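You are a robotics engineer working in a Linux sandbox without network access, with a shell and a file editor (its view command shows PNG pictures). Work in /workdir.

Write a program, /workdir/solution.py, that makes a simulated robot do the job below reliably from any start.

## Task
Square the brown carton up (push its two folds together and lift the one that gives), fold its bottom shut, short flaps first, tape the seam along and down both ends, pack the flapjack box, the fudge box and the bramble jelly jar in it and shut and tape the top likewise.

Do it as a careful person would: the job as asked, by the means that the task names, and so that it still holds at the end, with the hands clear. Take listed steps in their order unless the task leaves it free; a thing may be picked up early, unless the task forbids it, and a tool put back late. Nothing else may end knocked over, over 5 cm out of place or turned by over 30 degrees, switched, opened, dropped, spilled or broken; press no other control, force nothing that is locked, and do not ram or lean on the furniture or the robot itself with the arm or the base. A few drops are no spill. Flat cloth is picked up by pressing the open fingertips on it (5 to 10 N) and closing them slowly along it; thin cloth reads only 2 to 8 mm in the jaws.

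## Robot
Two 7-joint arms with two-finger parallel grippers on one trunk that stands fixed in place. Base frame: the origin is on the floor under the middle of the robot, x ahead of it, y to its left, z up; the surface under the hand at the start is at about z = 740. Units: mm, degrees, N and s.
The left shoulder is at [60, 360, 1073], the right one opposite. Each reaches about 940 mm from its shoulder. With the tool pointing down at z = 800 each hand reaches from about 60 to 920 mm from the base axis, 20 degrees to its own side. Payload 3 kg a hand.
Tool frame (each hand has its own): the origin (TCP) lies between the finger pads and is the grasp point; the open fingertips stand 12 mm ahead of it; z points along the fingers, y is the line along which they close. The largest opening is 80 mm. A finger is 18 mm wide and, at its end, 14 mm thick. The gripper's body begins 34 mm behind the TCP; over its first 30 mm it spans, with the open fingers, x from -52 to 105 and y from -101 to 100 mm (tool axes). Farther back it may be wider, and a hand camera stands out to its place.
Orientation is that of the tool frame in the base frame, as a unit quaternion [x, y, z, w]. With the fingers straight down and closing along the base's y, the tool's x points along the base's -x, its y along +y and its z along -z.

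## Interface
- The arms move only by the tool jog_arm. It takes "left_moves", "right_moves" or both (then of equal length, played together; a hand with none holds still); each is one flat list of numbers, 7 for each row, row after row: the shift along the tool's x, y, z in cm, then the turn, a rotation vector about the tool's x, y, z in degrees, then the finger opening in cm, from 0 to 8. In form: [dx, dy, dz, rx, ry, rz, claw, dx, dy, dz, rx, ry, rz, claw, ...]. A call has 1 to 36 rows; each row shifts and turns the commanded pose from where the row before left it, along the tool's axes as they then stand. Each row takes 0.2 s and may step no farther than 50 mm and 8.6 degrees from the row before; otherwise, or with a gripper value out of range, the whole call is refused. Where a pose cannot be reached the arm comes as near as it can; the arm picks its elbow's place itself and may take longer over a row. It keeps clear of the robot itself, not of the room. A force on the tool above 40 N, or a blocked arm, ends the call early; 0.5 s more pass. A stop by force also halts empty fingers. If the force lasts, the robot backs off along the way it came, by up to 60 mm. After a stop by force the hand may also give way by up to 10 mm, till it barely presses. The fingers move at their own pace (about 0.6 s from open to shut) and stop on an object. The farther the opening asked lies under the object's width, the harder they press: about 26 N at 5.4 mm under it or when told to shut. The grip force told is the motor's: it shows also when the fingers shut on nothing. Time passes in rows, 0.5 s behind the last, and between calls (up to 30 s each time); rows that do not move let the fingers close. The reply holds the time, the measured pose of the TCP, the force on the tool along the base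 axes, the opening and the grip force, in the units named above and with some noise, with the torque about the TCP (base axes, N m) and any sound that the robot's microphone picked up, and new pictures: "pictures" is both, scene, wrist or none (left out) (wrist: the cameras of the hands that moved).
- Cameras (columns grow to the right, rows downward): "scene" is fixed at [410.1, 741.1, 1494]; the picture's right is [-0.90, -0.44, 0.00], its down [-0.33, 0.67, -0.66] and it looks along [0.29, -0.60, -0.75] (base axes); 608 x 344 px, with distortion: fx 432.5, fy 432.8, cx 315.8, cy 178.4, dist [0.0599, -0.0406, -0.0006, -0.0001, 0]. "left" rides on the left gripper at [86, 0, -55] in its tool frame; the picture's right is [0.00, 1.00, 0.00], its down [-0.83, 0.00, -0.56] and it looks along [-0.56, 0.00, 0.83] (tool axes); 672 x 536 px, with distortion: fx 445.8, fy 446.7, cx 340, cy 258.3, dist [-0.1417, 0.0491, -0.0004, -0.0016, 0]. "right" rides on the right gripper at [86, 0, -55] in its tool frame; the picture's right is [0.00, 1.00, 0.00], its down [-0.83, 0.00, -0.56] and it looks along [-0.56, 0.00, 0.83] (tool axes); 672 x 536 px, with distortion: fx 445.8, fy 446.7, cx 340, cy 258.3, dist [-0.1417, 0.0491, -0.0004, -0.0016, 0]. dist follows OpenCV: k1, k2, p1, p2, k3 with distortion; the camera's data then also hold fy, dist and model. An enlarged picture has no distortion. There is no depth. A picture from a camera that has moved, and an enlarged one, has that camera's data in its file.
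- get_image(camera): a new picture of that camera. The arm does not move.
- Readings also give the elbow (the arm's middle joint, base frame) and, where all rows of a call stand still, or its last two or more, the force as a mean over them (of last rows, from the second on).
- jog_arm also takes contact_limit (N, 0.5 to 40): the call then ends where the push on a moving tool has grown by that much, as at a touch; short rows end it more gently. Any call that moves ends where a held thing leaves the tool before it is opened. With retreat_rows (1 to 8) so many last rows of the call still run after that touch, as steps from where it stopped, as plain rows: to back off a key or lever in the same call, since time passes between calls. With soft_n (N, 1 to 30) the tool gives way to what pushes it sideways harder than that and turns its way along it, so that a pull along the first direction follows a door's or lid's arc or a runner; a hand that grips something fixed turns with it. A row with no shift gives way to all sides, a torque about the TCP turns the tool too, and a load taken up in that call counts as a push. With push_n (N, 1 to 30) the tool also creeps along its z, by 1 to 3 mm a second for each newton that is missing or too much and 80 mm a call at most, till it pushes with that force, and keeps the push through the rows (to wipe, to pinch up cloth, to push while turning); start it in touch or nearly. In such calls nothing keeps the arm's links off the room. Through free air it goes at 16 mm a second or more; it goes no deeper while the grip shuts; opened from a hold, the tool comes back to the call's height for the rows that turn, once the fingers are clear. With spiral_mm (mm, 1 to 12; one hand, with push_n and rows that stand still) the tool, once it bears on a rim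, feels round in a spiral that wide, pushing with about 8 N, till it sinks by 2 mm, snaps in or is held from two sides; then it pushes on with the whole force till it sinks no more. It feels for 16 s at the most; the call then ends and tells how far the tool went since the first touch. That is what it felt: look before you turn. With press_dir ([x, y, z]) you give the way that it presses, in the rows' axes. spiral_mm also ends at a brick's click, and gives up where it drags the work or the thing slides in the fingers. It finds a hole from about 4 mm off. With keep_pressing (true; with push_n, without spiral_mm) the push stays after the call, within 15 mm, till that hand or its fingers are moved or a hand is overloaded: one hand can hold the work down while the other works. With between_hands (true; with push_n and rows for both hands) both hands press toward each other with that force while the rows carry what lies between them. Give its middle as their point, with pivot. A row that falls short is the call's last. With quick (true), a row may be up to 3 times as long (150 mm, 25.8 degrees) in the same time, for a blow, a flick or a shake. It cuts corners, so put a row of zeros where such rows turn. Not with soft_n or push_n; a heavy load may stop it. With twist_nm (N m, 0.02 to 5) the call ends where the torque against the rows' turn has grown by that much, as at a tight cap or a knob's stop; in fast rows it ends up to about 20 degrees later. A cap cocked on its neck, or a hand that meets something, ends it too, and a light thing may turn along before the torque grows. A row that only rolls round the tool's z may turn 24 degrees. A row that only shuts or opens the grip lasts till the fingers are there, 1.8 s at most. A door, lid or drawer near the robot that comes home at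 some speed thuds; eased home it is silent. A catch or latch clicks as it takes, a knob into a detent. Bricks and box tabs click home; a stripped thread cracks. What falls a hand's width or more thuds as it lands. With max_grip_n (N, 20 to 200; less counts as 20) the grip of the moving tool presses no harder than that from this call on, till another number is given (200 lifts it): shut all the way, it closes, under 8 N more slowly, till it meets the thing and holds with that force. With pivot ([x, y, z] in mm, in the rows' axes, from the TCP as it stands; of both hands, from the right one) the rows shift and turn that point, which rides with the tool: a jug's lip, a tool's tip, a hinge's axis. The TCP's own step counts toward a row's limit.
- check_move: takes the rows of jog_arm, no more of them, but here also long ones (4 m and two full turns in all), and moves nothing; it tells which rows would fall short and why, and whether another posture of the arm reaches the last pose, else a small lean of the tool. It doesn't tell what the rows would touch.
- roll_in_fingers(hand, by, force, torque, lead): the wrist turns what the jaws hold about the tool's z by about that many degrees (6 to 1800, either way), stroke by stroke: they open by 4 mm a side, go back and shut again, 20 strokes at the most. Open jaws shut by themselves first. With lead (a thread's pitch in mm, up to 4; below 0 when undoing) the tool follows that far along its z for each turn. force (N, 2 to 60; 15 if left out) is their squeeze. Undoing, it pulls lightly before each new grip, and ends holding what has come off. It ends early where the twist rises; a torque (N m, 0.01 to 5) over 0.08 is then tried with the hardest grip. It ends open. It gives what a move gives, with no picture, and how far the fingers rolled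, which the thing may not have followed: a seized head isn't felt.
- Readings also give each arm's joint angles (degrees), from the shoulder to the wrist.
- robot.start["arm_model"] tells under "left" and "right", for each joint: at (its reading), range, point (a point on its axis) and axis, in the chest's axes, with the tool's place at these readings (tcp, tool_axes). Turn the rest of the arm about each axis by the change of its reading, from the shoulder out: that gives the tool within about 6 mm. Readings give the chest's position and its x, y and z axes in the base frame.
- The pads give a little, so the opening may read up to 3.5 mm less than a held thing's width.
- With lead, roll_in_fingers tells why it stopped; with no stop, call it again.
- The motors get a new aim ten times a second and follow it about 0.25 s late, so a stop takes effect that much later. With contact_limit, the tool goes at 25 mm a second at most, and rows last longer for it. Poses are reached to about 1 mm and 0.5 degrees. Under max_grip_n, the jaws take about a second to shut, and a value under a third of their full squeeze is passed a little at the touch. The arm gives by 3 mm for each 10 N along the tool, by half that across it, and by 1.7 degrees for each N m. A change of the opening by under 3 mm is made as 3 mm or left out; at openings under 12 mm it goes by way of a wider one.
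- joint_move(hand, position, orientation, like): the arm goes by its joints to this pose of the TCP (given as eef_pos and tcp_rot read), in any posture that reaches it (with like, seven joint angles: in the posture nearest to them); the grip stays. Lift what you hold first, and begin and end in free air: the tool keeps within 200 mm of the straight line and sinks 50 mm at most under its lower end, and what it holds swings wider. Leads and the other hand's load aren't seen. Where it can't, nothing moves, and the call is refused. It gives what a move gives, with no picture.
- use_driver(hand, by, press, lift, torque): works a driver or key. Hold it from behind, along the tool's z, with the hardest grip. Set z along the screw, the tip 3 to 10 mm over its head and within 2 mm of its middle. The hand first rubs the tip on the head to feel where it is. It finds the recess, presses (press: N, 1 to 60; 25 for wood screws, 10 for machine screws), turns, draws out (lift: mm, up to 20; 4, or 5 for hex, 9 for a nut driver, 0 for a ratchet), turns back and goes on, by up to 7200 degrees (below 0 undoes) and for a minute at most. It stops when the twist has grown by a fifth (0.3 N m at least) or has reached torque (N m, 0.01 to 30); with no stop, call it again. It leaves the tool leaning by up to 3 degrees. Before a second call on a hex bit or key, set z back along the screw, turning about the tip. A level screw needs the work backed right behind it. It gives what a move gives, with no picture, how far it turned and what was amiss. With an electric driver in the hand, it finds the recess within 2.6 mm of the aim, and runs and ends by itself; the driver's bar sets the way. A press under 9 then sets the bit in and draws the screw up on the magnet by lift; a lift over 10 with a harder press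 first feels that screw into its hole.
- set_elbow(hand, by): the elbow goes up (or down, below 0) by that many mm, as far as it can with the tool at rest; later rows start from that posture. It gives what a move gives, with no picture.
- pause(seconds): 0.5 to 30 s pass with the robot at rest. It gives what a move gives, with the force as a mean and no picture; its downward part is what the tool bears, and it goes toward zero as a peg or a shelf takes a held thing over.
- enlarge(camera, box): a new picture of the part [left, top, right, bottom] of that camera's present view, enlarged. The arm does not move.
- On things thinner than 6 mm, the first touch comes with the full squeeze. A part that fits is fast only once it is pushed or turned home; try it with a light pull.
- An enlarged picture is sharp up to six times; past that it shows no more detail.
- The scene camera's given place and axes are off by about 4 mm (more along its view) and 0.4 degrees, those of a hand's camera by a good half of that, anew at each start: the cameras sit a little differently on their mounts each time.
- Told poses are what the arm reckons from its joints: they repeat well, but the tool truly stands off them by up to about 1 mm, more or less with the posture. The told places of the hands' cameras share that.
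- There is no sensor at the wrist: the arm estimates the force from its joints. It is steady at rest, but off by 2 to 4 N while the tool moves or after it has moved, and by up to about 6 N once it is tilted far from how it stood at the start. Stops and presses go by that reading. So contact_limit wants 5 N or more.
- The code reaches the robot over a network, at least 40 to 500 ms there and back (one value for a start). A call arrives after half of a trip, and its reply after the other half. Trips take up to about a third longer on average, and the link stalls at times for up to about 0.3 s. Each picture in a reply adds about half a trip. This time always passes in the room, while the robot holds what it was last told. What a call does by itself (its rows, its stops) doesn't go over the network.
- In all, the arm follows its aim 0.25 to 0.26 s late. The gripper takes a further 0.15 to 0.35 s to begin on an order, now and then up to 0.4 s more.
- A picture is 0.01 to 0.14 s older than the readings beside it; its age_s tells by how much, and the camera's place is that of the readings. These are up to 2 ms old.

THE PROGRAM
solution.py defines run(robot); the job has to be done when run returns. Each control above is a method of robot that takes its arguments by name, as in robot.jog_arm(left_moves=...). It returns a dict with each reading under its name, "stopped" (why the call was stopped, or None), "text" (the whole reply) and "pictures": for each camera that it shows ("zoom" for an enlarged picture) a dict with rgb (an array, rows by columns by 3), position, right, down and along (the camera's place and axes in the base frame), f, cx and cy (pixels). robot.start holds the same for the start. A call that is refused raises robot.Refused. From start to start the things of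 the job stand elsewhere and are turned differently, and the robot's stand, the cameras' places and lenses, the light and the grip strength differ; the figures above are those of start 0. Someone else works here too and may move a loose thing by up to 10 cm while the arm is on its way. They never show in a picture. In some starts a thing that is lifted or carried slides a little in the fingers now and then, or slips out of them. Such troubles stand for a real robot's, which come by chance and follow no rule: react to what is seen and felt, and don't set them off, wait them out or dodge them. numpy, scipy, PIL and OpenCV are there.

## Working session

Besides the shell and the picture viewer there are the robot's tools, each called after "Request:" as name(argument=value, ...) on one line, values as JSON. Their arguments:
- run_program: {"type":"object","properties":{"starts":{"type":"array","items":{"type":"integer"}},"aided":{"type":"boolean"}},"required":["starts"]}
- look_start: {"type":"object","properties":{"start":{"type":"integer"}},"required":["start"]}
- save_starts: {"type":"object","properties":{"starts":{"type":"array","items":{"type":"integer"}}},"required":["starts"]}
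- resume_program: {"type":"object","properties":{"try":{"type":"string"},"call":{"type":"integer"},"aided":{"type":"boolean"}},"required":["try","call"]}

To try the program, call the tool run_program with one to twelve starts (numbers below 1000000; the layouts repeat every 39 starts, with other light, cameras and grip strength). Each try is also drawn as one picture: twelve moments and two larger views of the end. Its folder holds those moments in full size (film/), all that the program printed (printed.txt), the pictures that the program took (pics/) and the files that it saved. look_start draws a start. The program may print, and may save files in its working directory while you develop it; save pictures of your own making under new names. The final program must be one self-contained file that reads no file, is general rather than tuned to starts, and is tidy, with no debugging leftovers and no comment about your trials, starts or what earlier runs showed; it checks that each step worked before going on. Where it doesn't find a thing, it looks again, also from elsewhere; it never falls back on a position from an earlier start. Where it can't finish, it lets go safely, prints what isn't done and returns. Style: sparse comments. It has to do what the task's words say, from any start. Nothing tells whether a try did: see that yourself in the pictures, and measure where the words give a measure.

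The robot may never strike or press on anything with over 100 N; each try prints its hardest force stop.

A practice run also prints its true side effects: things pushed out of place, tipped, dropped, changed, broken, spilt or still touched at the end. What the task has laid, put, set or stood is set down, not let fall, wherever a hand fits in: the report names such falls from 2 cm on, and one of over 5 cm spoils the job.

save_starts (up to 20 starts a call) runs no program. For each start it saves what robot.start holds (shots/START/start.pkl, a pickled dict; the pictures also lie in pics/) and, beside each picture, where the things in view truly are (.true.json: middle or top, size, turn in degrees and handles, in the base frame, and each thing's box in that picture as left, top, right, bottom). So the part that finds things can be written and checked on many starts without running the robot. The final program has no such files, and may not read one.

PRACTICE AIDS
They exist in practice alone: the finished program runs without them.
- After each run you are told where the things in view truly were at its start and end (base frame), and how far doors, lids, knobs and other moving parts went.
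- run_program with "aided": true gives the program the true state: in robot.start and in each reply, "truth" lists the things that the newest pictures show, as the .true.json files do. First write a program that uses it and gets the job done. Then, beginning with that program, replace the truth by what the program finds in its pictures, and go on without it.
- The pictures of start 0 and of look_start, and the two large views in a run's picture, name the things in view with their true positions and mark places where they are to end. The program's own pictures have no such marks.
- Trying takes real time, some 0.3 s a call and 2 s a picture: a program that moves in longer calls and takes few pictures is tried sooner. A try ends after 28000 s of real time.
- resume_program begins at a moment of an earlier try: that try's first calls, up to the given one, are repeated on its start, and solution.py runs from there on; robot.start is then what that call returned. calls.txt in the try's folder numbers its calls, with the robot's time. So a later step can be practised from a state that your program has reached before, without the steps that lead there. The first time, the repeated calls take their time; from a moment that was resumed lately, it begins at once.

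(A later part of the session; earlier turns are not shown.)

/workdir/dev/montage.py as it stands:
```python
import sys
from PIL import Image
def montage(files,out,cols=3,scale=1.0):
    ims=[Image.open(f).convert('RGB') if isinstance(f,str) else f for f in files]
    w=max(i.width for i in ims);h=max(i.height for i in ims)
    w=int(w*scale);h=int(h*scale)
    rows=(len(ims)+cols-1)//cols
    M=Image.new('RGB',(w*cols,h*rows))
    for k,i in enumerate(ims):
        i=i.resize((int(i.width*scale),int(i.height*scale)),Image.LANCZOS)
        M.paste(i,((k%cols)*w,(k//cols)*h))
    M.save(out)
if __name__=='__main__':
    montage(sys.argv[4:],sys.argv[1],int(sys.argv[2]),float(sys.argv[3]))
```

View /workdir/tmp/m.png

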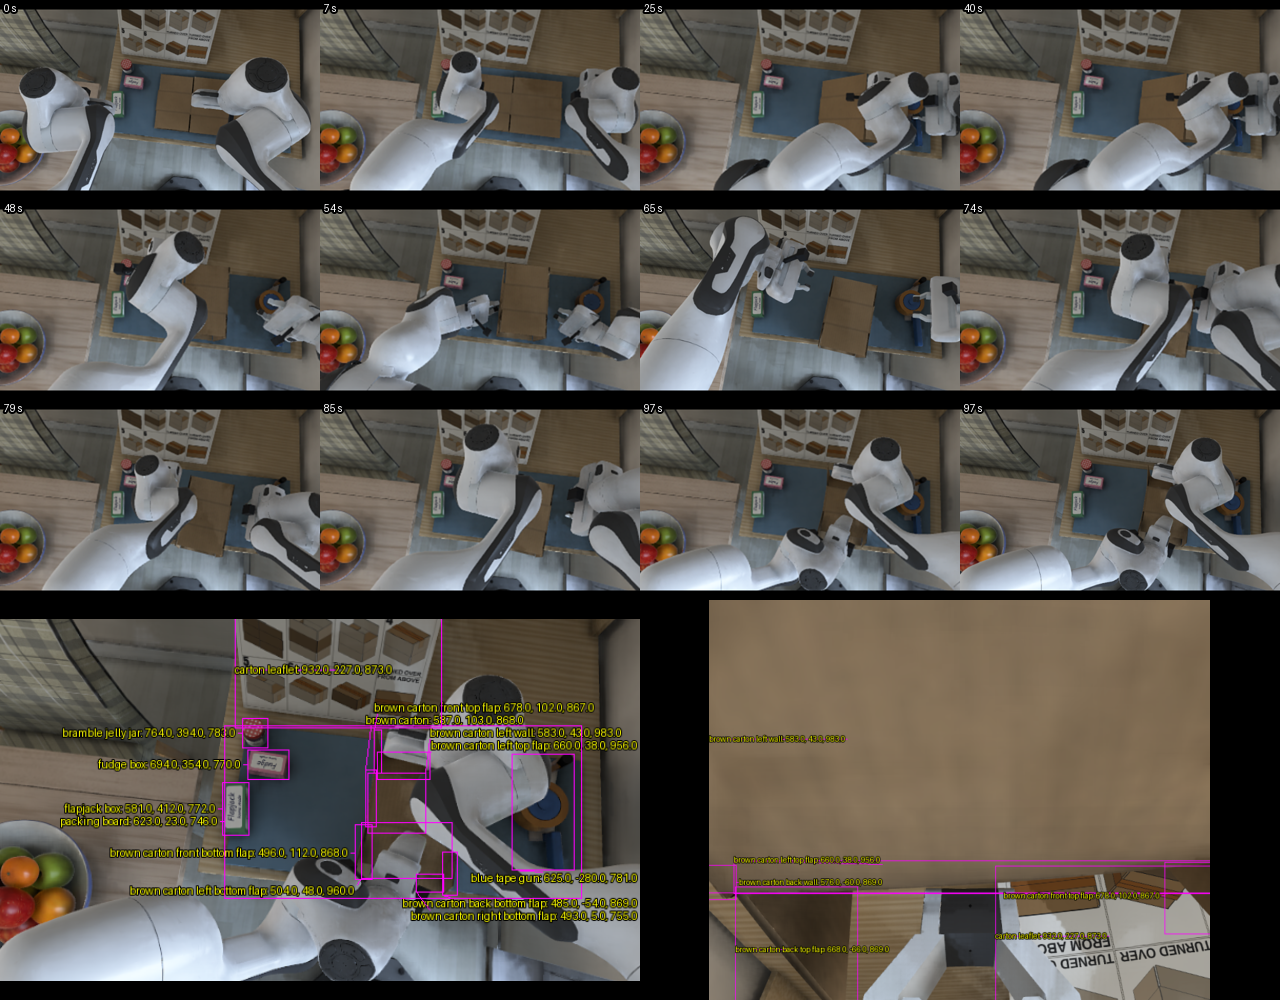

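```bash
cd /workdir; ls; ls src dev; cat src/10_geom.py src/20_arm.py
```

```text
__pycache__
dev
pics
runs
shots
solution.py
src
start0
tmp
dev:
build.sh
cam.py
dry.py
e.py
e1.py
hook.py
kin.py
last.sh
lib0.py
lib1.py
montage.py
plan.py

src:
10_geom.py
20_arm.py
30_bot.py
50_job.py
"""Square a carton up, shut and tape its bottom, pack three goods, shut and tape its top."""
import itertools

import cv2
import numpy as np
from scipy.optimize import least_squares
from scipy.spatial.transform import Rotation

X, Y, Z = np.eye(3)
HANDS = ('left', 'right')
SIDE = {'left': 1, 'right': -1}
OTHER = {'left': 'right', 'right': 'left'}
inv = np.linalg.inv


class Trouble(Exception):
    pass


# Geometry. A pose is a 4 x 4 matrix; lengths are in mm, angles in degrees.

def vec(*a):
    return np.array(a, float)


def sin(a):
    return np.sin(np.radians(a))


def cos(a):
    return np.cos(np.radians(a))


def unit(v):
    return np.asarray(v, float) / np.linalg.norm(v)


def wrap(a, period=360):
    return (a + period / 2) % period - period / 2


def pose(p=(0, 0, 0), R=np.eye(3)):
    T = np.eye(4)
    T[:3, :3], T[:3, 3] = R, p
    return T


def shift(*p):
    return pose(np.hstack(p))


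def turn(axis, angle):
    return pose(R=Rotation.from_rotvec(unit(axis) * np.radians(angle)).as_matrix())


def facing(z, x):
    z = unit(z)
    x = unit(x - z * (z @ x))
    return pose(R=np.column_stack([x, np.cross(z, x), z]))


def planar(x, y, yaw, z=0):
    return shift(x, y, z) @ turn(Z, yaw)


def yaw_of(T):
    return np.degrees(np.arctan2(T[1, 0], T[0, 0]))


def apply(T, P):
    return np.asarray(P, float) @ T[:3, :3].T + T[:3, 3]


def rotvec(A, B):
    return Rotation.from_matrix(A[:3, :3].T @ B[:3, :3]).as_rotvec()


def blend(A, B, t):
    return pose(A[:3, 3] + t * (B[:3, 3] - A[:3, 3]),
                A[:3, :3] @ Rotation.from_rotvec(t * rotvec(A, B)).as_matrix())


def raised(T, z):
    T = T.copy()
    T[2, 3] = z
    return T


def corners(lo, hi):
    return np.array(list(itertools.product(*zip(lo, hi))), float)


def dense(paths, step, swing):
    """Cuts paths of equal length into steps together; also gives each step's leg."""
    out, legs = {h: [p[0]] for h, p in paths.items()}, [0]
    for k in range(1, len(next(iter(paths.values())))):
        n = max(max(np.linalg.norm(p[k][:3, 3] - p[k - 1][:3, 3]) / step,
                    np.degrees(np.linalg.norm(rotvec(p[k - 1], p[k]))) / swing) for p in paths.values())
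        n = max(1, int(np.ceil(n)))
        legs += [k] * n
        for h, p in paths.items():
            out[h] += [blend(p[k - 1], p[k], i / n) for i in range(1, n + 1)]
    return out, legs


class Box:
    def __init__(self, T, lo, hi):
        self.back, self.lo, self.hi = inv(T), vec(*lo), vec(*hi)

    def distance(self, P):
        P = apply(self.back, P)
        d = np.maximum(self.lo - P, P - self.hi)
        return np.linalg.norm(np.maximum(d, 0), axis=-1) + np.minimum(d.max(-1), 0)


# The arms: kinematics, and the choice of a posture that keeps the links off the room.

LINKS = [(0, 0, 0), (0, 0, -90), (0, 316, 90), (82.5, 0, 90), (-82.5, 384, -90), (0, 0, 90), (88, 0, 90)]
SIGNS = {'left': vec(-1, 1, -1, -1, -1, -1, -1), 'right': vec(1, 1, 1, -1, 1, -1, 1)}
ZERO = vec(0, 0, 0, 0, 0, 180, 0)
LOWEST, HIGHEST = vec(-164, -99, -164, 6, -164, -33, -209), vec(164, 99, 164, 174, 164, 179, 119)
FLANGE = 207
# Balls round the links: link, centre, radius.
BALLS = np.array([
    (1, 0, -120, 0, 62), (1, 0, -170, 0, 62), (2, 0, 0, -100, 62), (2, 0, 0, -55, 57), (2, 82, 60, 0, 56),
    (2, 82, 20, 0, 56), (3, 0, 0, 20, 56), (3, 0, 0, 60, 56), (3, -82, 95, 0, 58), (3, -82, 55, 0, 56),
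    (4, 0, 0, -220, 56), (4, 0, 50, -180, 46), (4, 0, 80, -130, 36), (4, 0, 85, -70, 40), (4, 0, 82, 0, 52),
    (4, 0, 30, 0, 52), (5, 0, 0, 9, 52), (5, 88, 35, 0, 48), (5, 88, -15, 0, 48), (5, 45, 0, 0, 50)], float)
HAND_BALLS = np.array([(0, 0, -130, 48), (0, 0, -165, 46), (0, -62, -128, 26), (0, 90, -115, 15), (88, 0, -64, 20),
                       (-41, 0, -62, 18)] + [(0, y, z, 21) for y in range(-80, 81, 40) for z in (-54, -88)], float)
RADII = np.r_[BALLS[:, 4], HAND_BALLS[:, 3]]
SEEDS = np.array([(a, b, c, 100, e, 70, -45) for a in (-70, -35, 0, 35, 70, 100) for b in (-25, 25, 60)
                  for c in range(-90, 91, 30) for e in (0, 80, -80)], float)


class Arm:
    def __init__(self, hand, shoulder):
        self.sign, self.shoulder = SIGNS[hand], shoulder

    def frames(self, Q):
        Q = np.radians(np.atleast_2d(Q) * self.sign + ZERO)
        T, out = shift(self.shoulder), np.zeros((len(Q), 7, 4, 4))
        for j, (a, d, twist) in enumerate(LINKS):
            M = np.tile(np.eye(4), (len(Q), 1, 1))
            M[:, 0, 0] = M[:, 1, 1] = np.cos(Q[:, j])
            M[:, 1, 0] = np.sin(Q[:, j])
            M[:, 0, 1] = -M[:, 1, 0]
            T = out[:, j] = T @ (turn(X, twist) @ shift(a, 0, d)) @ M
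        return out

    def solve(self, Q, goal, rounds=3):
        """Least joint motion from each posture to the goal, as the robot does it in a jog."""
        Q = np.array(np.atleast_2d(Q), float)
        for k in range(rounds + 1):
            T = self.frames(Q)
            tcp = T[:, 6, :3, 3] + FLANGE * T[:, 6, :3, 2]
            R = T[:, 6, :3, :3] * [-1, -1, 1]
            e = np.c_[(goal[:3, 3] - tcp) / 1000, Rotation.from_matrix(goal[:3, :3] @ R.transpose(0, 2, 1)).as_rotvec()]
            if k == rounds:
                return Q, 1000 * np.linalg.norm(e[:, :3], axis=1) + np.degrees(np.linalg.norm(e[:, 3:], axis=1))
            axes = T[:, :, :3, 2] * self.sign[:, None]
            Jt = np.concatenate([np.cross(axes, tcp[:, None] - T[:, :, :3, 3]) / 1000, axes], 2)
            d = (Jt @ np.linalg.solve(Jt.transpose(0, 2, 1) @ Jt + 2e-5 * np.eye(6), e[..., None]))[..., 0]
            Q += np.degrees(d * np.minimum(1, .35 / (np.abs(d).max(1, keepdims=True) + 1e-9)))

    def balls(self, Q):
        T = self.frames(Q)[:, BALLS[:, 0].astype(int)]
        return np.einsum('nkij,kj->nki', T[:, :, :3, :3], BALLS[:, 1:4]) + T[:, :, :3, 3]

    def postures(self, goal):
        Q, miss = self.solve(SEEDS, goal, 22)
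        middle = (LOWEST + HIGHEST) / 2
        Q = wrap(Q - middle) + middle
        Q = Q[(miss < .5) & (slack(Q) > 2)]
        return Q[np.unique(np.round(Q / 12), axis=0, return_index=True)[1]]

    def clearance(self, Q, boxes):
        P = self.balls(Q)
        return (np.min([b.distance(P) for b in boxes], 0) - BALLS[:, 4]).min(1)

    def body(self, Q, T):
        hand = apply(T, HAND_BALLS[:, :3])
        return np.concatenate([self.balls(Q), np.broadcast_to(hand, (len(Q),) + hand.shape)], 1)

    def follow(self, Q, path, boxes):
        """How well the path goes from each posture (1 is at ease, under 0 fails), and the joints at its corners."""
        worst, track = np.ones(len(Q)), [Q]
        poses, legs = dense({0: path}, 60, 12)
        for T, leg in zip(poses[0], legs):
            after, miss = self.solve(Q, T)
            worst = np.min([worst, self.clearance(after, boxes) / 40, slack(after) / 20, (after[:, 3] - 22) / 15,
                            (45 - np.abs(after - Q).max(1)) / 15, np.where(miss > 1, -miss, 1)], 0)
            Q = after
            track[leg:] = [Q]
        return worst, np.stack(track, 1)


def gap_between(A, B):
    """Least distance of two arms' balls, moment by moment."""
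    return (np.linalg.norm(A[..., :, None, :] - B[..., None, :, :], axis=-1) - RADII[:, None] - RADII).min((-1, -2))


def slack(Q):
    return np.minimum(Q - LOWEST, HIGHEST - Q).min(-1)
```

```bash
cd /workdir; cat src/30_bot.py src/50_job.py; cat dev/hook.py dev/e.py dev/dry.py
```

```text
class Bot:
    """The robot's controls in terms of poses in the base frame."""

    def __init__(self, robot):
        self.robot, self.now = robot, robot.start
        self.arm = {h: Arm(h, vec(60, 360 * SIDE[h], 1073)) for h in HANDS}
        self.aim = {h: self.measured(h) for h in HANDS}
        self.opening = {h: self.width(h) for h in HANDS}
        self.bias = {h: np.zeros(3) for h in HANDS}

    def call(self, name, **args):
        reply = getattr(self.robot, name)(**args)
        if 'left_eef_pos' in reply:
            self.now = reply
        return reply

    def measured(self, h):
        return pose(self.now[h + '_eef_pos'], Rotation.from_quat(self.now[h + '_tcp_rot']).as_matrix())

    def width(self, h):
        return self.now[h + '_gripper_width']

    def joints(self, h):
        return vec(*self.now[h + '_joint angles'])

    def force(self, h):
        return vec(*self.now[h + '_contact_force']) - self.bias[h]

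    def wait(self, seconds):
        self.call('pause', seconds=float(seconds))

    def tare(self):
        self.bias = {h: vec(*self.now[h + '_contact_force']) for h in HANDS}

    def move(self, paths, grip=None, step=45, swing=8, **options):
        """Plays the paths together. False if a touch that was asked for ended it early."""
        self.opening.update(grip or {})
        count = max(len(p) for p in paths.values())
        paths = {h: [self.aim[h]] + list(p) + [p[-1]] * (count - len(p)) for h, p in paths.items()}
        poses, legs = dense(paths, step, swing)
        for first in range(0, len(legs) - 1, 36):
            last = min(first + 36, len(legs) - 1)
            rows = {h + '_moves': [float(v) for A, B in zip(p[first:last], p[first + 1:last + 1])
                                   for v in (*apply(inv(A), B[:3, 3]) / 10, *np.degrees(rotvec(A, B)),
                                             min(8, self.opening[h] / 10))] for h, p in poses.items()}
            reply = self.call('jog_arm', **rows, **options)
            short = any('out of reach' in key for key in reply)
            for h, p in poses.items():
                self.aim[h] = self.measured(h) if reply['stopped'] or short else p[last]
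            if short:
                raise Trouble('a hand did not reach its place')
            if reply['stopped']:
                if 'as much as was asked' in reply['stopped']:
                    return False
                raise Trouble('a move was stopped: ' + reply['stopped'])
        return True

    def go(self, h, *path, grip=None, **options):
        return self.move({h: path}, None if grip is None else {h: grip}, **options)

    def ways(self, h, path, boxes):
        """Ways to begin a path: score, cost, the posture to swing to (None: jog there), balls along the path."""
        arm, here, found = self.arm[h], self.joints(h), []
        if path is None:
            return [(1, 0, None, arm.body(here[None], self.aim[h]))]

        def add(score, cost, joints, track):
            if score > 0:
                found.append((score, cost, joints, np.array([arm.body(q[None], T)[0] for q, T in zip(track, path)])))

        score, track = arm.follow(here[None], [self.aim[h]] + path, boxes)
        add(score[0], 0, None, track[0, 1:])
        Q = arm.postures(path[0])
        if len(Q):
            score, track = arm.follow(Q, path, boxes)
            for t in np.linspace(.1, .9, 9):
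                score = np.minimum(score, arm.clearance(here + t * (Q - here), boxes) / 15)
            cost = .1 + np.linalg.norm(Q - here, axis=1) / 1400
            for i in np.argsort(2 * cost - score)[:20:2]:
                add(score[i], cost[i], Q[i], track[i])
        return found

    def choose(self, plan, boxes):
        """The score of a plan (a path for one hand or both), and the posture in which each hand begins it."""
        best = -np.inf, 0, None
        for a, b in itertools.product(*[self.ways(h, plan.get(h), boxes) for h in HANDS]):
            if min(a[0], b[0]) - a[1] - b[1] > best[0]:
                n = min(len(a[3]), len(b[3])) if len(plan) == 2 else None
                score = min(a[0], b[0], gap_between(a[3][:n], b[3][:n]).min() / 35)
                if score > 0 and score - a[1] - b[1] > best[0]:
                    best = score - a[1] - b[1], score, dict(zip(HANDS, (a[2], b[2])))
        return best[1:]

    def ready(self, plans, boxes, grip=None):
        """Takes the first plan that goes easily, else the best, and brings the hands to its start. Gives its number."""
        tried = []
        for plan in plans:
            tried.append(self.choose(plan, boxes))
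            if tried[-1][0] > .55:
                break
        k = int(np.argmax([score for score, _ in tried]))
        (score, joints), plan = tried[k], plans[k]
        self.note('ready', k, [round(float(t[0]), 2) for t in tried], joints and [q if q is None else q.round() for q in joints.values()])
        if score <= 0:
            raise Trouble('the arms have no posture for their next move')
        for h in plan:
            if joints[h] is not None and not self.swing_to(h, plan[h][0], joints[h]):
                raise Trouble('the %s arm found no way to its next move' % h)
        jogs = {h: path[:1] for h, path in plan.items() if joints[h] is None}
        if jogs:
            self.move(jogs, grip)
        self.opening.update(grip or {})
        return k

    def swing_to(self, h, T, joints):
        try:
            reply = self.call('joint_move', hand=h, position=T[:3, 3].tolist(), like=joints.tolist(),
                              orientation=Rotation.from_matrix(T[:3, :3]).as_quat().tolist())
        except self.robot.Refused:
            return False
        self.aim[h] = self.measured(h) if reply['stopped'] else T
        if reply['stopped']:
            raise Trouble('a move was stopped: ' + reply['stopped'])
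        return True

    def note(self, *a):
        pass


# The carton: inner half length and half width, half heights of the walls, flap length, card thickness.
LENGTH, WIDTH, LONG_WALL, SHORT_WALL, FLAP, CARD = 115, 80, 50.5, 47, 80, 3.5
# Fingers down, camera to the hand's own side.
OUTWARD = {h: facing(-Z, SIDE[h] * Y) for h in HANDS}
# From the fingertips' edge on the side away from the camera to the TCP.
FROM_EDGE = shift(9, 0, -12)


def leaning(h, angle):
    """Fingers down and inward, the wrist leaning to the hand's own side."""
    return turn(X, -SIDE[h] * angle) @ OUTWARD[h]


def touching(R, tips, point, normal):
    """The pose turned like R whose tips lie round the point, the nearest of them on the plane."""
    tips = apply(R, tips)
    middle = tips.mean(0)
    return shift(point - middle - normal * ((tips - middle) @ normal).min()) @ R


class Job:
    def __init__(self, robot):
        self.bot = Bot(robot)
        self.board = self.station = self.gun = None
        self.goods = {}

    def room(self):
        B = self.board
        boxes = [Box(B, (-335, -2000, -800), (2000, -450, 2000)), Box(B, (-2000, -2000, -800), (2000, -620, 2000)),
                 Box(B, (-200, -450, -800), (900, 460, 0)), Box(B, (-1500, 470, -800), (20, 2000, 28)),
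                 Box(B, (-440, 590, 0), (-120, 920, 180)), Box(B, (480, -500, 0), (900, 500, 850)),
                 Box(B @ shift(215, 0, -12) @ turn(Y, -58), (0, -60, -200), (310, 400, 0)),
                 Box(B, (-160, -380, 0), (160, -230, 45)), Box(B, (-170, 220, 0), (170, 460, 50)),
                 Box(np.eye(4), (-200, -170, 0), (110, 170, 1300))]
        return boxes

    def both(self, make, *values):
        return {h: [make(h, *np.atleast_1d(v)) for v in values] for h in HANDS}

    def lift_hands(self, hands=HANDS, height=330):
        bot = self.bot
        bot.move({h: [raised(bot.aim[h], max(bot.aim[h][2, 3], self.board[2, 3] + height))] for h in hands})

    def square_up(self, flat, goal):
        """flat, goal: on the board under the crease between the two walls that lie below."""
        bot = self.bot

        def fold(h, angle, squeeze, lift=0):
            frame = blend(flat, goal, np.interp(angle, [6, 70], [0, 1])) @ shift(0, 0, lift)
            if h == 'right':
                lean = np.interp(angle, [33, 86], [0, 36])
                y = -2 * WIDTH - CARD * sin(angle) + squeeze
                return frame @ shift(0, y, 2 + 18 * sin(lean)) @ leaning(h, lean) @ FROM_EDGE
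            # The finger rolls over the fold and bears on it, which keeps the carton from sliding.
            roll = np.interp(angle, [72, 88, 112, 134], [0, 30, 30, 10])
            below = np.interp(angle, [54, 70, 88, 134], [1.5, 6, 6.5, 9])
            lie = max(roll, angle - 90)
            return (frame @ shift(0, 2 * LENGTH * cos(angle), CARD + 2 * LENGTH * sin(angle)) @ turn(X, lie)
                    @ shift(0, CARD * sin(min(angle, 90)) - squeeze, -below) @ leaning(h, lie - roll) @ FROM_EDGE)

        steps = [(0, 10), (6, 10), (13, 6), (28, 3), (42, 2), (54, 2), (63, 1), (72, 1), (80, 1), (88, 0)]
        plan = self.both(fold, (0, -9, 150), (0, -9, 20), (0, -9), *steps)
        over = [fold('left', a, 0) for a in (96, 104, 112, 119, 126, 132)]
        away = [fold('right', 88, -15, 25), fold('right', 88, -120, 230)]
        bot.ready([{'left': plan['left'] + over, 'right': plan['right'] + away}], self.room(), dict.fromkeys(HANDS, 60))
        bot.move({h: p[1:3] for h, p in plan.items()}, dict.fromkeys(HANDS, 60), step=25)
        bot.tare()
        bot.move({h: p[3:5] for h, p in plan.items()}, step=5)
        self.note('lift')
        bot.move({h: p[5:] for h, p in plan.items()}, step=12, swing=4)
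        self.note('open')
        bot.go('right', *away, step=30)
        self.note('alone')
        for k in (0, 3):
            bot.go('left', *over[k:k + 3], step=12)
            self.note('over')
        bot.wait(14)
        bot.go('left', *[shift(0, 0, 3) @ T for T in over[-2::-1]], fold('left', 88, -8, 3), fold('left', 84, -30, 30),
               fold('left', 84, -130, 60), step=20)
        self.note('rest')

    def quarter_turn(self, here, there, start, shut):
        """Squeezes the long walls and tips the carton away by 90 degrees, from `start`."""
        bot = self.bot
        hull = corners((-LENGTH - CARD, 0, -LONG_WALL - (CARD if shut else FLAP)), (LENGTH + CARD, 0, LONG_WALL + FLAP))

        def hold(h, t, lift, gap, up=0):
            height = lift - apply(turn(Y, start + 90 * t), hull)[:, 2].min()
            return (blend(here, there, t) @ shift(0, 0, height + up) @ turn(Y, 90 * t - 75)
                    @ shift(0, SIDE[h] * (WIDTH + CARD + gap), 22) @ leaning(h, 66) @ turn(Z, 180) @ shift(-9, 0, -12))

        turning = [(t, 14, -4) for t in np.linspace(0, 1, 13)]
        plan = self.both(hold, (0, 0, 70, 150), (0, 0, 30), (0, 0, -4), *turning, (1, 0, -4), (1, 0, 8), (1, 0, 30, 20),
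                         (1, 0, 70, 200))
        bot.ready([plan], self.room(), dict.fromkeys(HANDS, 40))
        bot.move({h: p[1:2] for h, p in plan.items()}, dict.fromkeys(HANDS, 40), step=30)
        bot.tare()
        bot.move({h: p[2:3] for h, p in plan.items()}, step=8)
        self.note('squeezed')
        bot.move({h: p[3:-4] for h, p in plan.items()}, step=20, swing=4)
        self.note('turned')
        bot.move({h: p[-4:-2] for h, p in plan.items()}, step=5)
        self.note('down')
        bot.move({h: p[-2:] for h, p in plan.items()}, step=35)

    def on_long_flap(self, frame, h, angle, r, gap, R):
        """The hand with its tips on its long flap: outside for a gap over zero, else inside."""
        s, face = SIDE[h], 1 if gap >= 0 else -1
        along, normal = vec(0, -s * sin(angle), cos(angle)), vec(0, s * cos(angle), sin(angle))
        point = vec(0, s * WIDTH, LONG_WALL) + r * along + (gap + CARD * (face > 0)) * normal
        return frame @ touching(R, [(-9, 0, 12), (9, 0, 12)], point, face * normal)

    def spread_long_flaps(self, frame):
        """frame: the middle of the tube. The hands need the room."""
        bot = self.bot

        def press(h, angle, gap=.01, lift=0):
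            return shift(0, 0, lift) @ self.on_long_flap(frame, h, -angle, 58, -gap, leaning(h, 18))

        plan = self.both(press, (0, 12, 70), (0, 12), *range(0, 106, 15))
        bot.ready([plan], self.room(), dict.fromkeys(HANDS, 60))
        bot.move({h: p[1:2] for h, p in plan.items()}, dict.fromkeys(HANDS, 60), step=25)
        bot.tare()
        bot.move({h: p[2:7] for h, p in plan.items()}, step=12)
        self.note('spread')
        bot.move({h: p[7:] for h, p in plan.items()}, step=12)
        self.note('spread')
        bot.wait(3)
        bot.move(self.both(press, 80, 60, 40, (30, 10, 90)), step=25)
        self.note('rest')

    def fold_short_flaps(self, frame, beyond):
        """Each flap is bent past shut and held, so that it stays down."""
        bot = self.bot

        def press(h, angle, gap=0, lift=0):
            end = 1 if h == far else -1
            along, normal = vec(-end * sin(angle), 0, cos(angle)), vec(end * cos(angle), 0, sin(angle))
            r = np.interp(angle, [0, 45, 90, 135], [62, 52, 38, 36])
            point = vec(end * LENGTH, 0, SHORT_WALL + lift) + r * along + (CARD + gap) * normal
            if h == far:
                R = turn(Y, -np.interp(angle, [0, 70], [20, 0])) @ facing(-Z, -X)
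                return frame @ touching(R, corners((-9, -14, 12), (9, 14, 12)), point, normal)
            finger = corners((-9, 40 * SIDE[h], 12), (9, 54 * SIDE[h], 12))
            return frame @ touching(turn(Y, -30) @ leaning(h, 18), finger, point, normal)

        plans = []
        for far in ('right', 'left'):
            plans.append(self.both(press, (0, 25, 90), (0, 25), *range(0, 121, 10), beyond))
        k = bot.ready(plans, self.room())
        far, plan = ('right', 'left')[k], plans[k]
        bot.move({h: p[1:2] for h, p in plan.items()}, {far: 0, OTHER[far]: 80}, step=20)
        bot.tare()
        for k in (6, 11, 14, 16):
            bot.move({h: p[{6: 2, 11: 6, 14: 11, 16: 14}[k]:k] for h, p in plan.items()}, step=12)
            self.note('short')
        for wait in (2, 8, 15):
            bot.wait(wait)
            self.note('held')
            bot.move(self.both(press, 110, 90, 70, 50), step=20)
            self.note('rest')
            if wait < 15:
                bot.move(self.both(press, 70, 90, 110, beyond), step=20)
        bot.move(self.both(press, (50, 10, 130)))

    def note(self, tag):
        pass


# ---------------------------------------------------------------- dev hooks
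import os, pickle, time
np.set_printoptions(precision=1, suppress=True, linewidth=200)
LOG=open('log.txt','w'); os.makedirs('st',exist_ok=True)
def log(*a): print(*a,file=LOG,flush=True)
def ii(v): return '('+','.join('%d'%round(float(a)) for a in v)+')'
TR={}; DEV={'n':0,'job':None,'t0':time.time()}
def take(r):
    t=r.get('truth')
    if t:
        for a in (t['things'] if isinstance(t,dict) else t): TR[a['name'].replace('brown carton ','')]=a
_call=Bot.call
def call(self,name,**kw):
    save(); DEV['n']+=1
    r=_call(self,name,**kw); take(r)
    std=('time','eef_pos','tcp_rot','contact_force','wrist_torque','gripper_width','grasp_force','joint angles','elbow','chest','text','pictures','truth','stopped','arm_model','joints allow','so far','mean force')
    extra={k:v for k,v in r.items() if not any(t in k for t in std)}
    if r.get('stopped') or extra: log('  !',DEV['n'],name,(r.get('stopped') or '')[:110],str(extra)[:300])
    return r
Bot.call=call
def save():
    j=DEV['job']
    if j: pickle.dump((DEV['n'],j.bot.aim,j.bot.opening,j.bot.bias,TR,{k:v for k,v in j.__dict__.items() if k not in('bot','eyes')}),open('st/%d.pkl'%DEV['n'],'wb'))
def start(robot,res=None):
    j=Job(robot)
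    if res:
        DEV['n'],j.bot.aim,j.bot.opening,j.bot.bias,T,d=pickle.load(open('/workdir/runs/%s/st/%d.pkl'%res,'rb')); TR.update(T); j.__dict__.update(d)
    take(robot.start); DEV['job']=j
    return j
def tplanar(name,z=752,dyaw=0):
    t=[v for k,v in TR.items() if k.endswith(name)][0]; return planar(*t['centre'][:2],t['yaw']+dyaw,z)
def tcarton():
    f=vec(*TR['brown carton']['centre'])
    for a,b in (('front top flap','front bottom flap'),('back top flap','back bottom flap')):
        if a in TR and b in TR: pass
    return f
def note(self,tag):
    b=self.bot; c=TR.get('brown carton',{}); Bi=inv(self.board)
    s=' '.join('%s e%s F%s'%(h[0],ii(b.measured(h)[:3,3]-b.aim[h][:3,3]),ii(b.force(h))) for h in HANDS)
    w=' '.join('%s%s'%(n[:2],ii(apply(Bi,TR[n]['centre']))) for n in ('brown carton','back wall') if n in TR)
    log(DEV['n'],'%.0fs'%b.now['time'],tag,s,'|',w,c.get('yaw'),c.get('tilt'),' '.join(''.join(w[0] for w in n.split())+'=%.0f'%t['now'] for n,t in sorted(TR.items()) if 'now' in t and abs(t['now'])>1 and n!='back wall'))
Job.note=note
Bot.note=lambda self,*a: log('   ',*a)
def run(robot):
    try: experiment(robot)
    except Exception:
        import traceback; log(traceback.format_exc())
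    save(); log('end call',DEV['n'],'real %.0f s'%(time.time()-DEV['t0']))
def experiment(robot):
    j=start(robot); b=j.bot
    j.board=tplanar('packing board',dyaw=90)
    flat=tplanar('brown carton',dyaw=90)@shift(0,-115,0)
    goal=j.board@shift(-30,80,0)
    j.square_up(flat,goal)
    j.station=j.board@planar(-40,0,-8)
    here=goal@shift(0,-80,0)
    if not hasattr(robot,'gap'):
        here[:2,3]=(vec(*TR['brown carton']['centre'])+TR['back wall']['centre'])[:2]/2
    j.quarter_turn(here,j.station,90,False)
    j.note('standing')
    b.call('get_image',camera='scene')
    F=j.station@shift(0,0,130.5)
    j.spread_long_flaps(F)
    j.fold_short_flaps(F,133)
    j.note('done')
"""dry run: a fake robot that only follows kinematically"""
import sys,pickle,json,glob,os,numpy as np
os.makedirs('/workdir/tmp/dry',exist_ok=True); os.chdir('/workdir/tmp/dry')
exec(open('/workdir/solution.py').read())
class Fake:
    class Refused(Exception): pass
    def __init__(s,n):
        s.start=pickle.load(open(f'/workdir/shots/{n}/start.pkl','rb'))
        s.start['truth']=[t for f in glob.glob(f'/workdir/shots/{n}/pics/*.true.json') for t in json.load(open(f))['things']]
        s.q={h:vec(*s.start[h+'_joint angles']) for h in HANDS}; s.arm={h:Arm(h,vec(60,360*SIDE[h],1073)) for h in HANDS}
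        s.T={h:pose(s.start[h+'_eef_pos'],Rotation.from_quat(s.start[h+'_tcp_rot']).as_matrix()) for h in HANDS}; s.t=0; s.w={h:80 for h in HANDS}; s.gap=1e3
    def reply(s):
        r={'stopped':None,'time':s.t,'pictures':{}}
        for h in HANDS:
            r[h+'_eef_pos']=s.T[h][:3,3]; r[h+'_tcp_rot']=Rotation.from_matrix(s.T[h][:3,:3]).as_quat(); r[h+'_joint angles']=s.q[h]
            r[h+'_contact_force']=[0,0,0]; r[h+'_gripper_width']=s.w[h]
        return r
    def jog_arm(s,left_moves=None,right_moves=None,**kw):
        M={h:np.reshape(m,(-1,7)) for h,m in zip(HANDS,(left_moves,right_moves)) if m}; gap=1e3; bad=0
        for i in range(len(next(iter(M.values())))):
            for h,m in M.items():
                assert np.linalg.norm(m[i,:3])<=5 and np.linalg.norm(m[i,3:6])<=8.6
                s.T[h]=s.T[h]@pose(m[i,:3]*10,Rotation.from_rotvec(np.radians(m[i,3:6])).as_matrix()); s.w[h]=m[i,6]*10
                q,e=s.arm[h].solve(s.q[h],s.T[h]); s.q[h]=q[0]; bad=max(bad,e[0],-slack(q)[0])
            s.t+=.2
            P=[np.vstack([np.c_[s.arm[h].balls(s.q[h])[0],BALLS[:,4]],np.c_[apply(s.T[h],HB[:,:3]),HB[:,3]]]) for h in HANDS]
            gap=min(gap,(np.linalg.norm(P[0][:,None,:3]-P[1][None,:,:3],axis=-1)-P[0][:,None,3]-P[1][None,:,3]).min())
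        if gap<25 or bad>1: log('  ?? call',DEV['n'],'arm gap %.0f bad %.0f'%(gap,bad))
        s.t+=.7; return s.reply()
    def joint_move(s,hand,position,orientation,like):
        s.T[hand]=pose(position,Rotation.from_quat(orientation).as_matrix()); s.q[hand]=vec(*like); s.t+=2.5; return s.reply()
    def pause(s,seconds): s.t+=seconds; return s.reply()
    def get_image(s,camera): return s.reply()
HB=np.array([(0,0,-130,48),(0,0,-165,46),(0,-62,-128,26),(0,90,-115,15),(88,0,-64,20),(50,0,-82,8),(-41,0,-62,18)]+[(0,y,z,21) for y in(-81,-40,0,40,81) for z in(-54,-88)],float)
if __name__=='__main__':
    run(Fake(int(sys.argv[1]))); print(open('log.txt').read())
```

```bash
cd /workdir; cat runs/019_start4/log.txt; cat runs/019_start4/calls.txt; ls runs/019_start4 runs/019_start4/film; ls runs
```

```text
    ready 0 [0.44] [None, array([ 59.,  25., -42., 116.,  23.,  47., -87.])]
4 12s lift l e(1,9,-1) F(0,20,0) r e(1,-9,-1) F(0,-18,-1) | br(0,100,13) ba(0,-60,22) -90.0 6 lw=7
5 18s open l e(1,1,3) F(0,3,6) r e(1,0,0) F(2,-3,-3) | br(-30,86,118) ba(-29,-77,133) -90.0 85 lw=90
6 20s alone l e(1,1,1) F(-1,2,5) r e(0,0,-1) F(3,2,-3) | br(-30,80,117) ba(-29,-84,118) -90.0 82 lw=82
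7 23s over l e(1,-5,12) F(2,-4,23) r e(0,0,-1) F(3,2,-3) | br(-30,30,114) ba(-29,-134,113) 90.0 107 lw=107
8 25s over l e(1,0,-1) F(0,2,0) r e(0,0,-1) F(1,1,-2) | br(-29,21,90) ba(-29,-141,80) 90.0 137 lw=135
10 44s rest l e(1,0,-1) F(1,0,0) r e(0,0,-1) F(1,-1,-2) | br(-29,109,118) ba(-29,-54,119) -90.0 89 lw=89
    ready 0 [0.31] [None, array([ 24.,   4., -17., 140., 113.,  68., -43.])]
14 55s squeezed l e(1,4,-1) F(1,8,0) r e(1,-4,0) F(3,-6,0) | br(-28,83,119) ba(-23,-81,119) 90.0 90 lw=90
15 61s turned l e(2,4,-1) F(0,6,-3) r e(1,-3,0) F(2,-3,1) | br(-76,84,118) ba(-96,-79,119) -97.0 86 lw=86
16 63s down l e(1,1,0) F(0,-1,-2) r e(0,-1,1) F(2,3,2) | br(-76,85,118) ba(-95,-78,118) -97.0 85 lw=86
17 65s standing l e(0,1,0) F(0,-1,-2) r e(-1,-1,1) F(2,4,0) | br(-76,85,118) ba(-95,-78,118) -97.0 85 lw=86
  ! 18 get_image  {'taken': ''}
    ready 0 [1.0] [array([  5.,   7.,  19., 112.,  18.,  58., -84.]), array([ 21.,   5.,   8., 116.,  18.,  50., -64.])]
22 77s spread l e(0,0,0) F(1,0,-2) r e(0,0,0) F(1,-1,-4) | br(-75,90,117) ba(-95,-73,118) -97.0 83 lw=83 rbf=1
23 79s spread l e(0,0,1) F(1,1,-2) r e(0,0,1) F(2,0,-4) | br(-75,90,117) ba(-95,-73,118) -97.0 83 lw=83 rbf=1
25 85s rest l e(0,0,0) F(1,0,-4) r e(0,0,0) F(0,0,-3) | br(-75,90,117) ba(-95,-73,118) -97.0 83 lw=83 rbf=1
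    ready 0 [0.81] [array([ 97., -48., -56., 155., -73.,  38., -10.]), None]
29 96s short l e(0,0,1) F(-1,1,4) r e(-1,1,1) F(2,0,1) | br(-42,83,116) ba(-49,-80,117) -92.0 79 lbf=9 ltf=3 lw=78 rbf=1
  ! 30 jog_arm stopped in row 5 (left hand): the force on the tool passed its limit at 55 N (the readings are from after the  {}
Traceback (most recent call last):
  File "solution.py", line 549, in run
    try: experiment(robot)
         ~~~~~~~~~~^^^^^^^
  File "solution.py", line 568, in experiment
    j.fold_short_flaps(F,133)
    ~~~~~~~~~~~~~~~~~~^^^^^^^
  File "solution.py", line 490, in fold_short_flaps
    bot.move({h: p[{6: 2, 11: 6, 14: 11, 16: 14}[k]:k] for h, p in plan.items()}, step=12)
    ~~~~~~~~^^^^^^^^^^^^^^^^^^^^^^^^^^^^^^^^^^^^^^^^^^^^^^^^^^^^^^^^^^^^^^^^^^^^^^^^^^^^^^
  File "solution.py", line 261, in move
    raise Trouble('a move was stopped: ' + reply['stopped'])
<run_path>.Trouble: a move was stopped: stopped in row 5 (left hand): the force on the tool passed its limit at 55 N (the readings are from after the stop); the commanded pose is now the measured one

end call 30 real 184 s
1 4.4 s joint_move
2 7.4 s jog_arm
3 9.3 s jog_arm
4 11.7 s jog_arm
5 18.1 s jog_arm
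6 20.5 s jog_arm
7 22.8 s jog_arm
8 25.0 s jog_arm
9 39.6 s pause
10 44.3 s jog_arm
11 47.5 s joint_move
12 52.1 s jog_arm
13 53.8 s jog_arm
14 55.4 s jog_arm
15 61.0 s jog_arm
16 62.7 s jog_arm
17 64.8 s jog_arm
18 64.9 s get_image
19 69.8 s joint_move
20 73.8 s joint_move
21 74.9 s jog_arm
22 77.3 s jog_arm
23 79.1 s jog_arm
24 82.6 s pause
25 85.0 s jog_arm
26 89.0 s joint_move
27 92.1 s jog_arm
28 93.7 s jog_arm
29 95.7 s jog_arm
30 97.3 s jog_arm
runs/019_start4:
calls.txt
film
film.png
log.txt
pics
printed.txt
solution.py
st

runs/019_start4/film:
00_0s.png
01_7s.png
02_25s.png
03_40s.png
04_48s.png
05_54s.png
06_65s.png
07_74s.png
08_79s.png
09_85s.png
10_97s.png
11_97s.png
002_start1
004_start0
005_start0
006_start0
007_start30
008_start30
009_start30
010_start30
011_start2
012_start4
013_start4
014_start4
015_start4
016_start4
017_start30
018_start30
018_start4
019_start4
```

```bash
cd /workdir; python3 dev/montage.py tmp/m.png 2 1.5 runs/019_start4/film/04_48s.png runs/019_start4/film/05_54s.png runs/019_start4/film/06_65s.png runs/019_start4/film/08_79s.png
```

```text
(no output)
```

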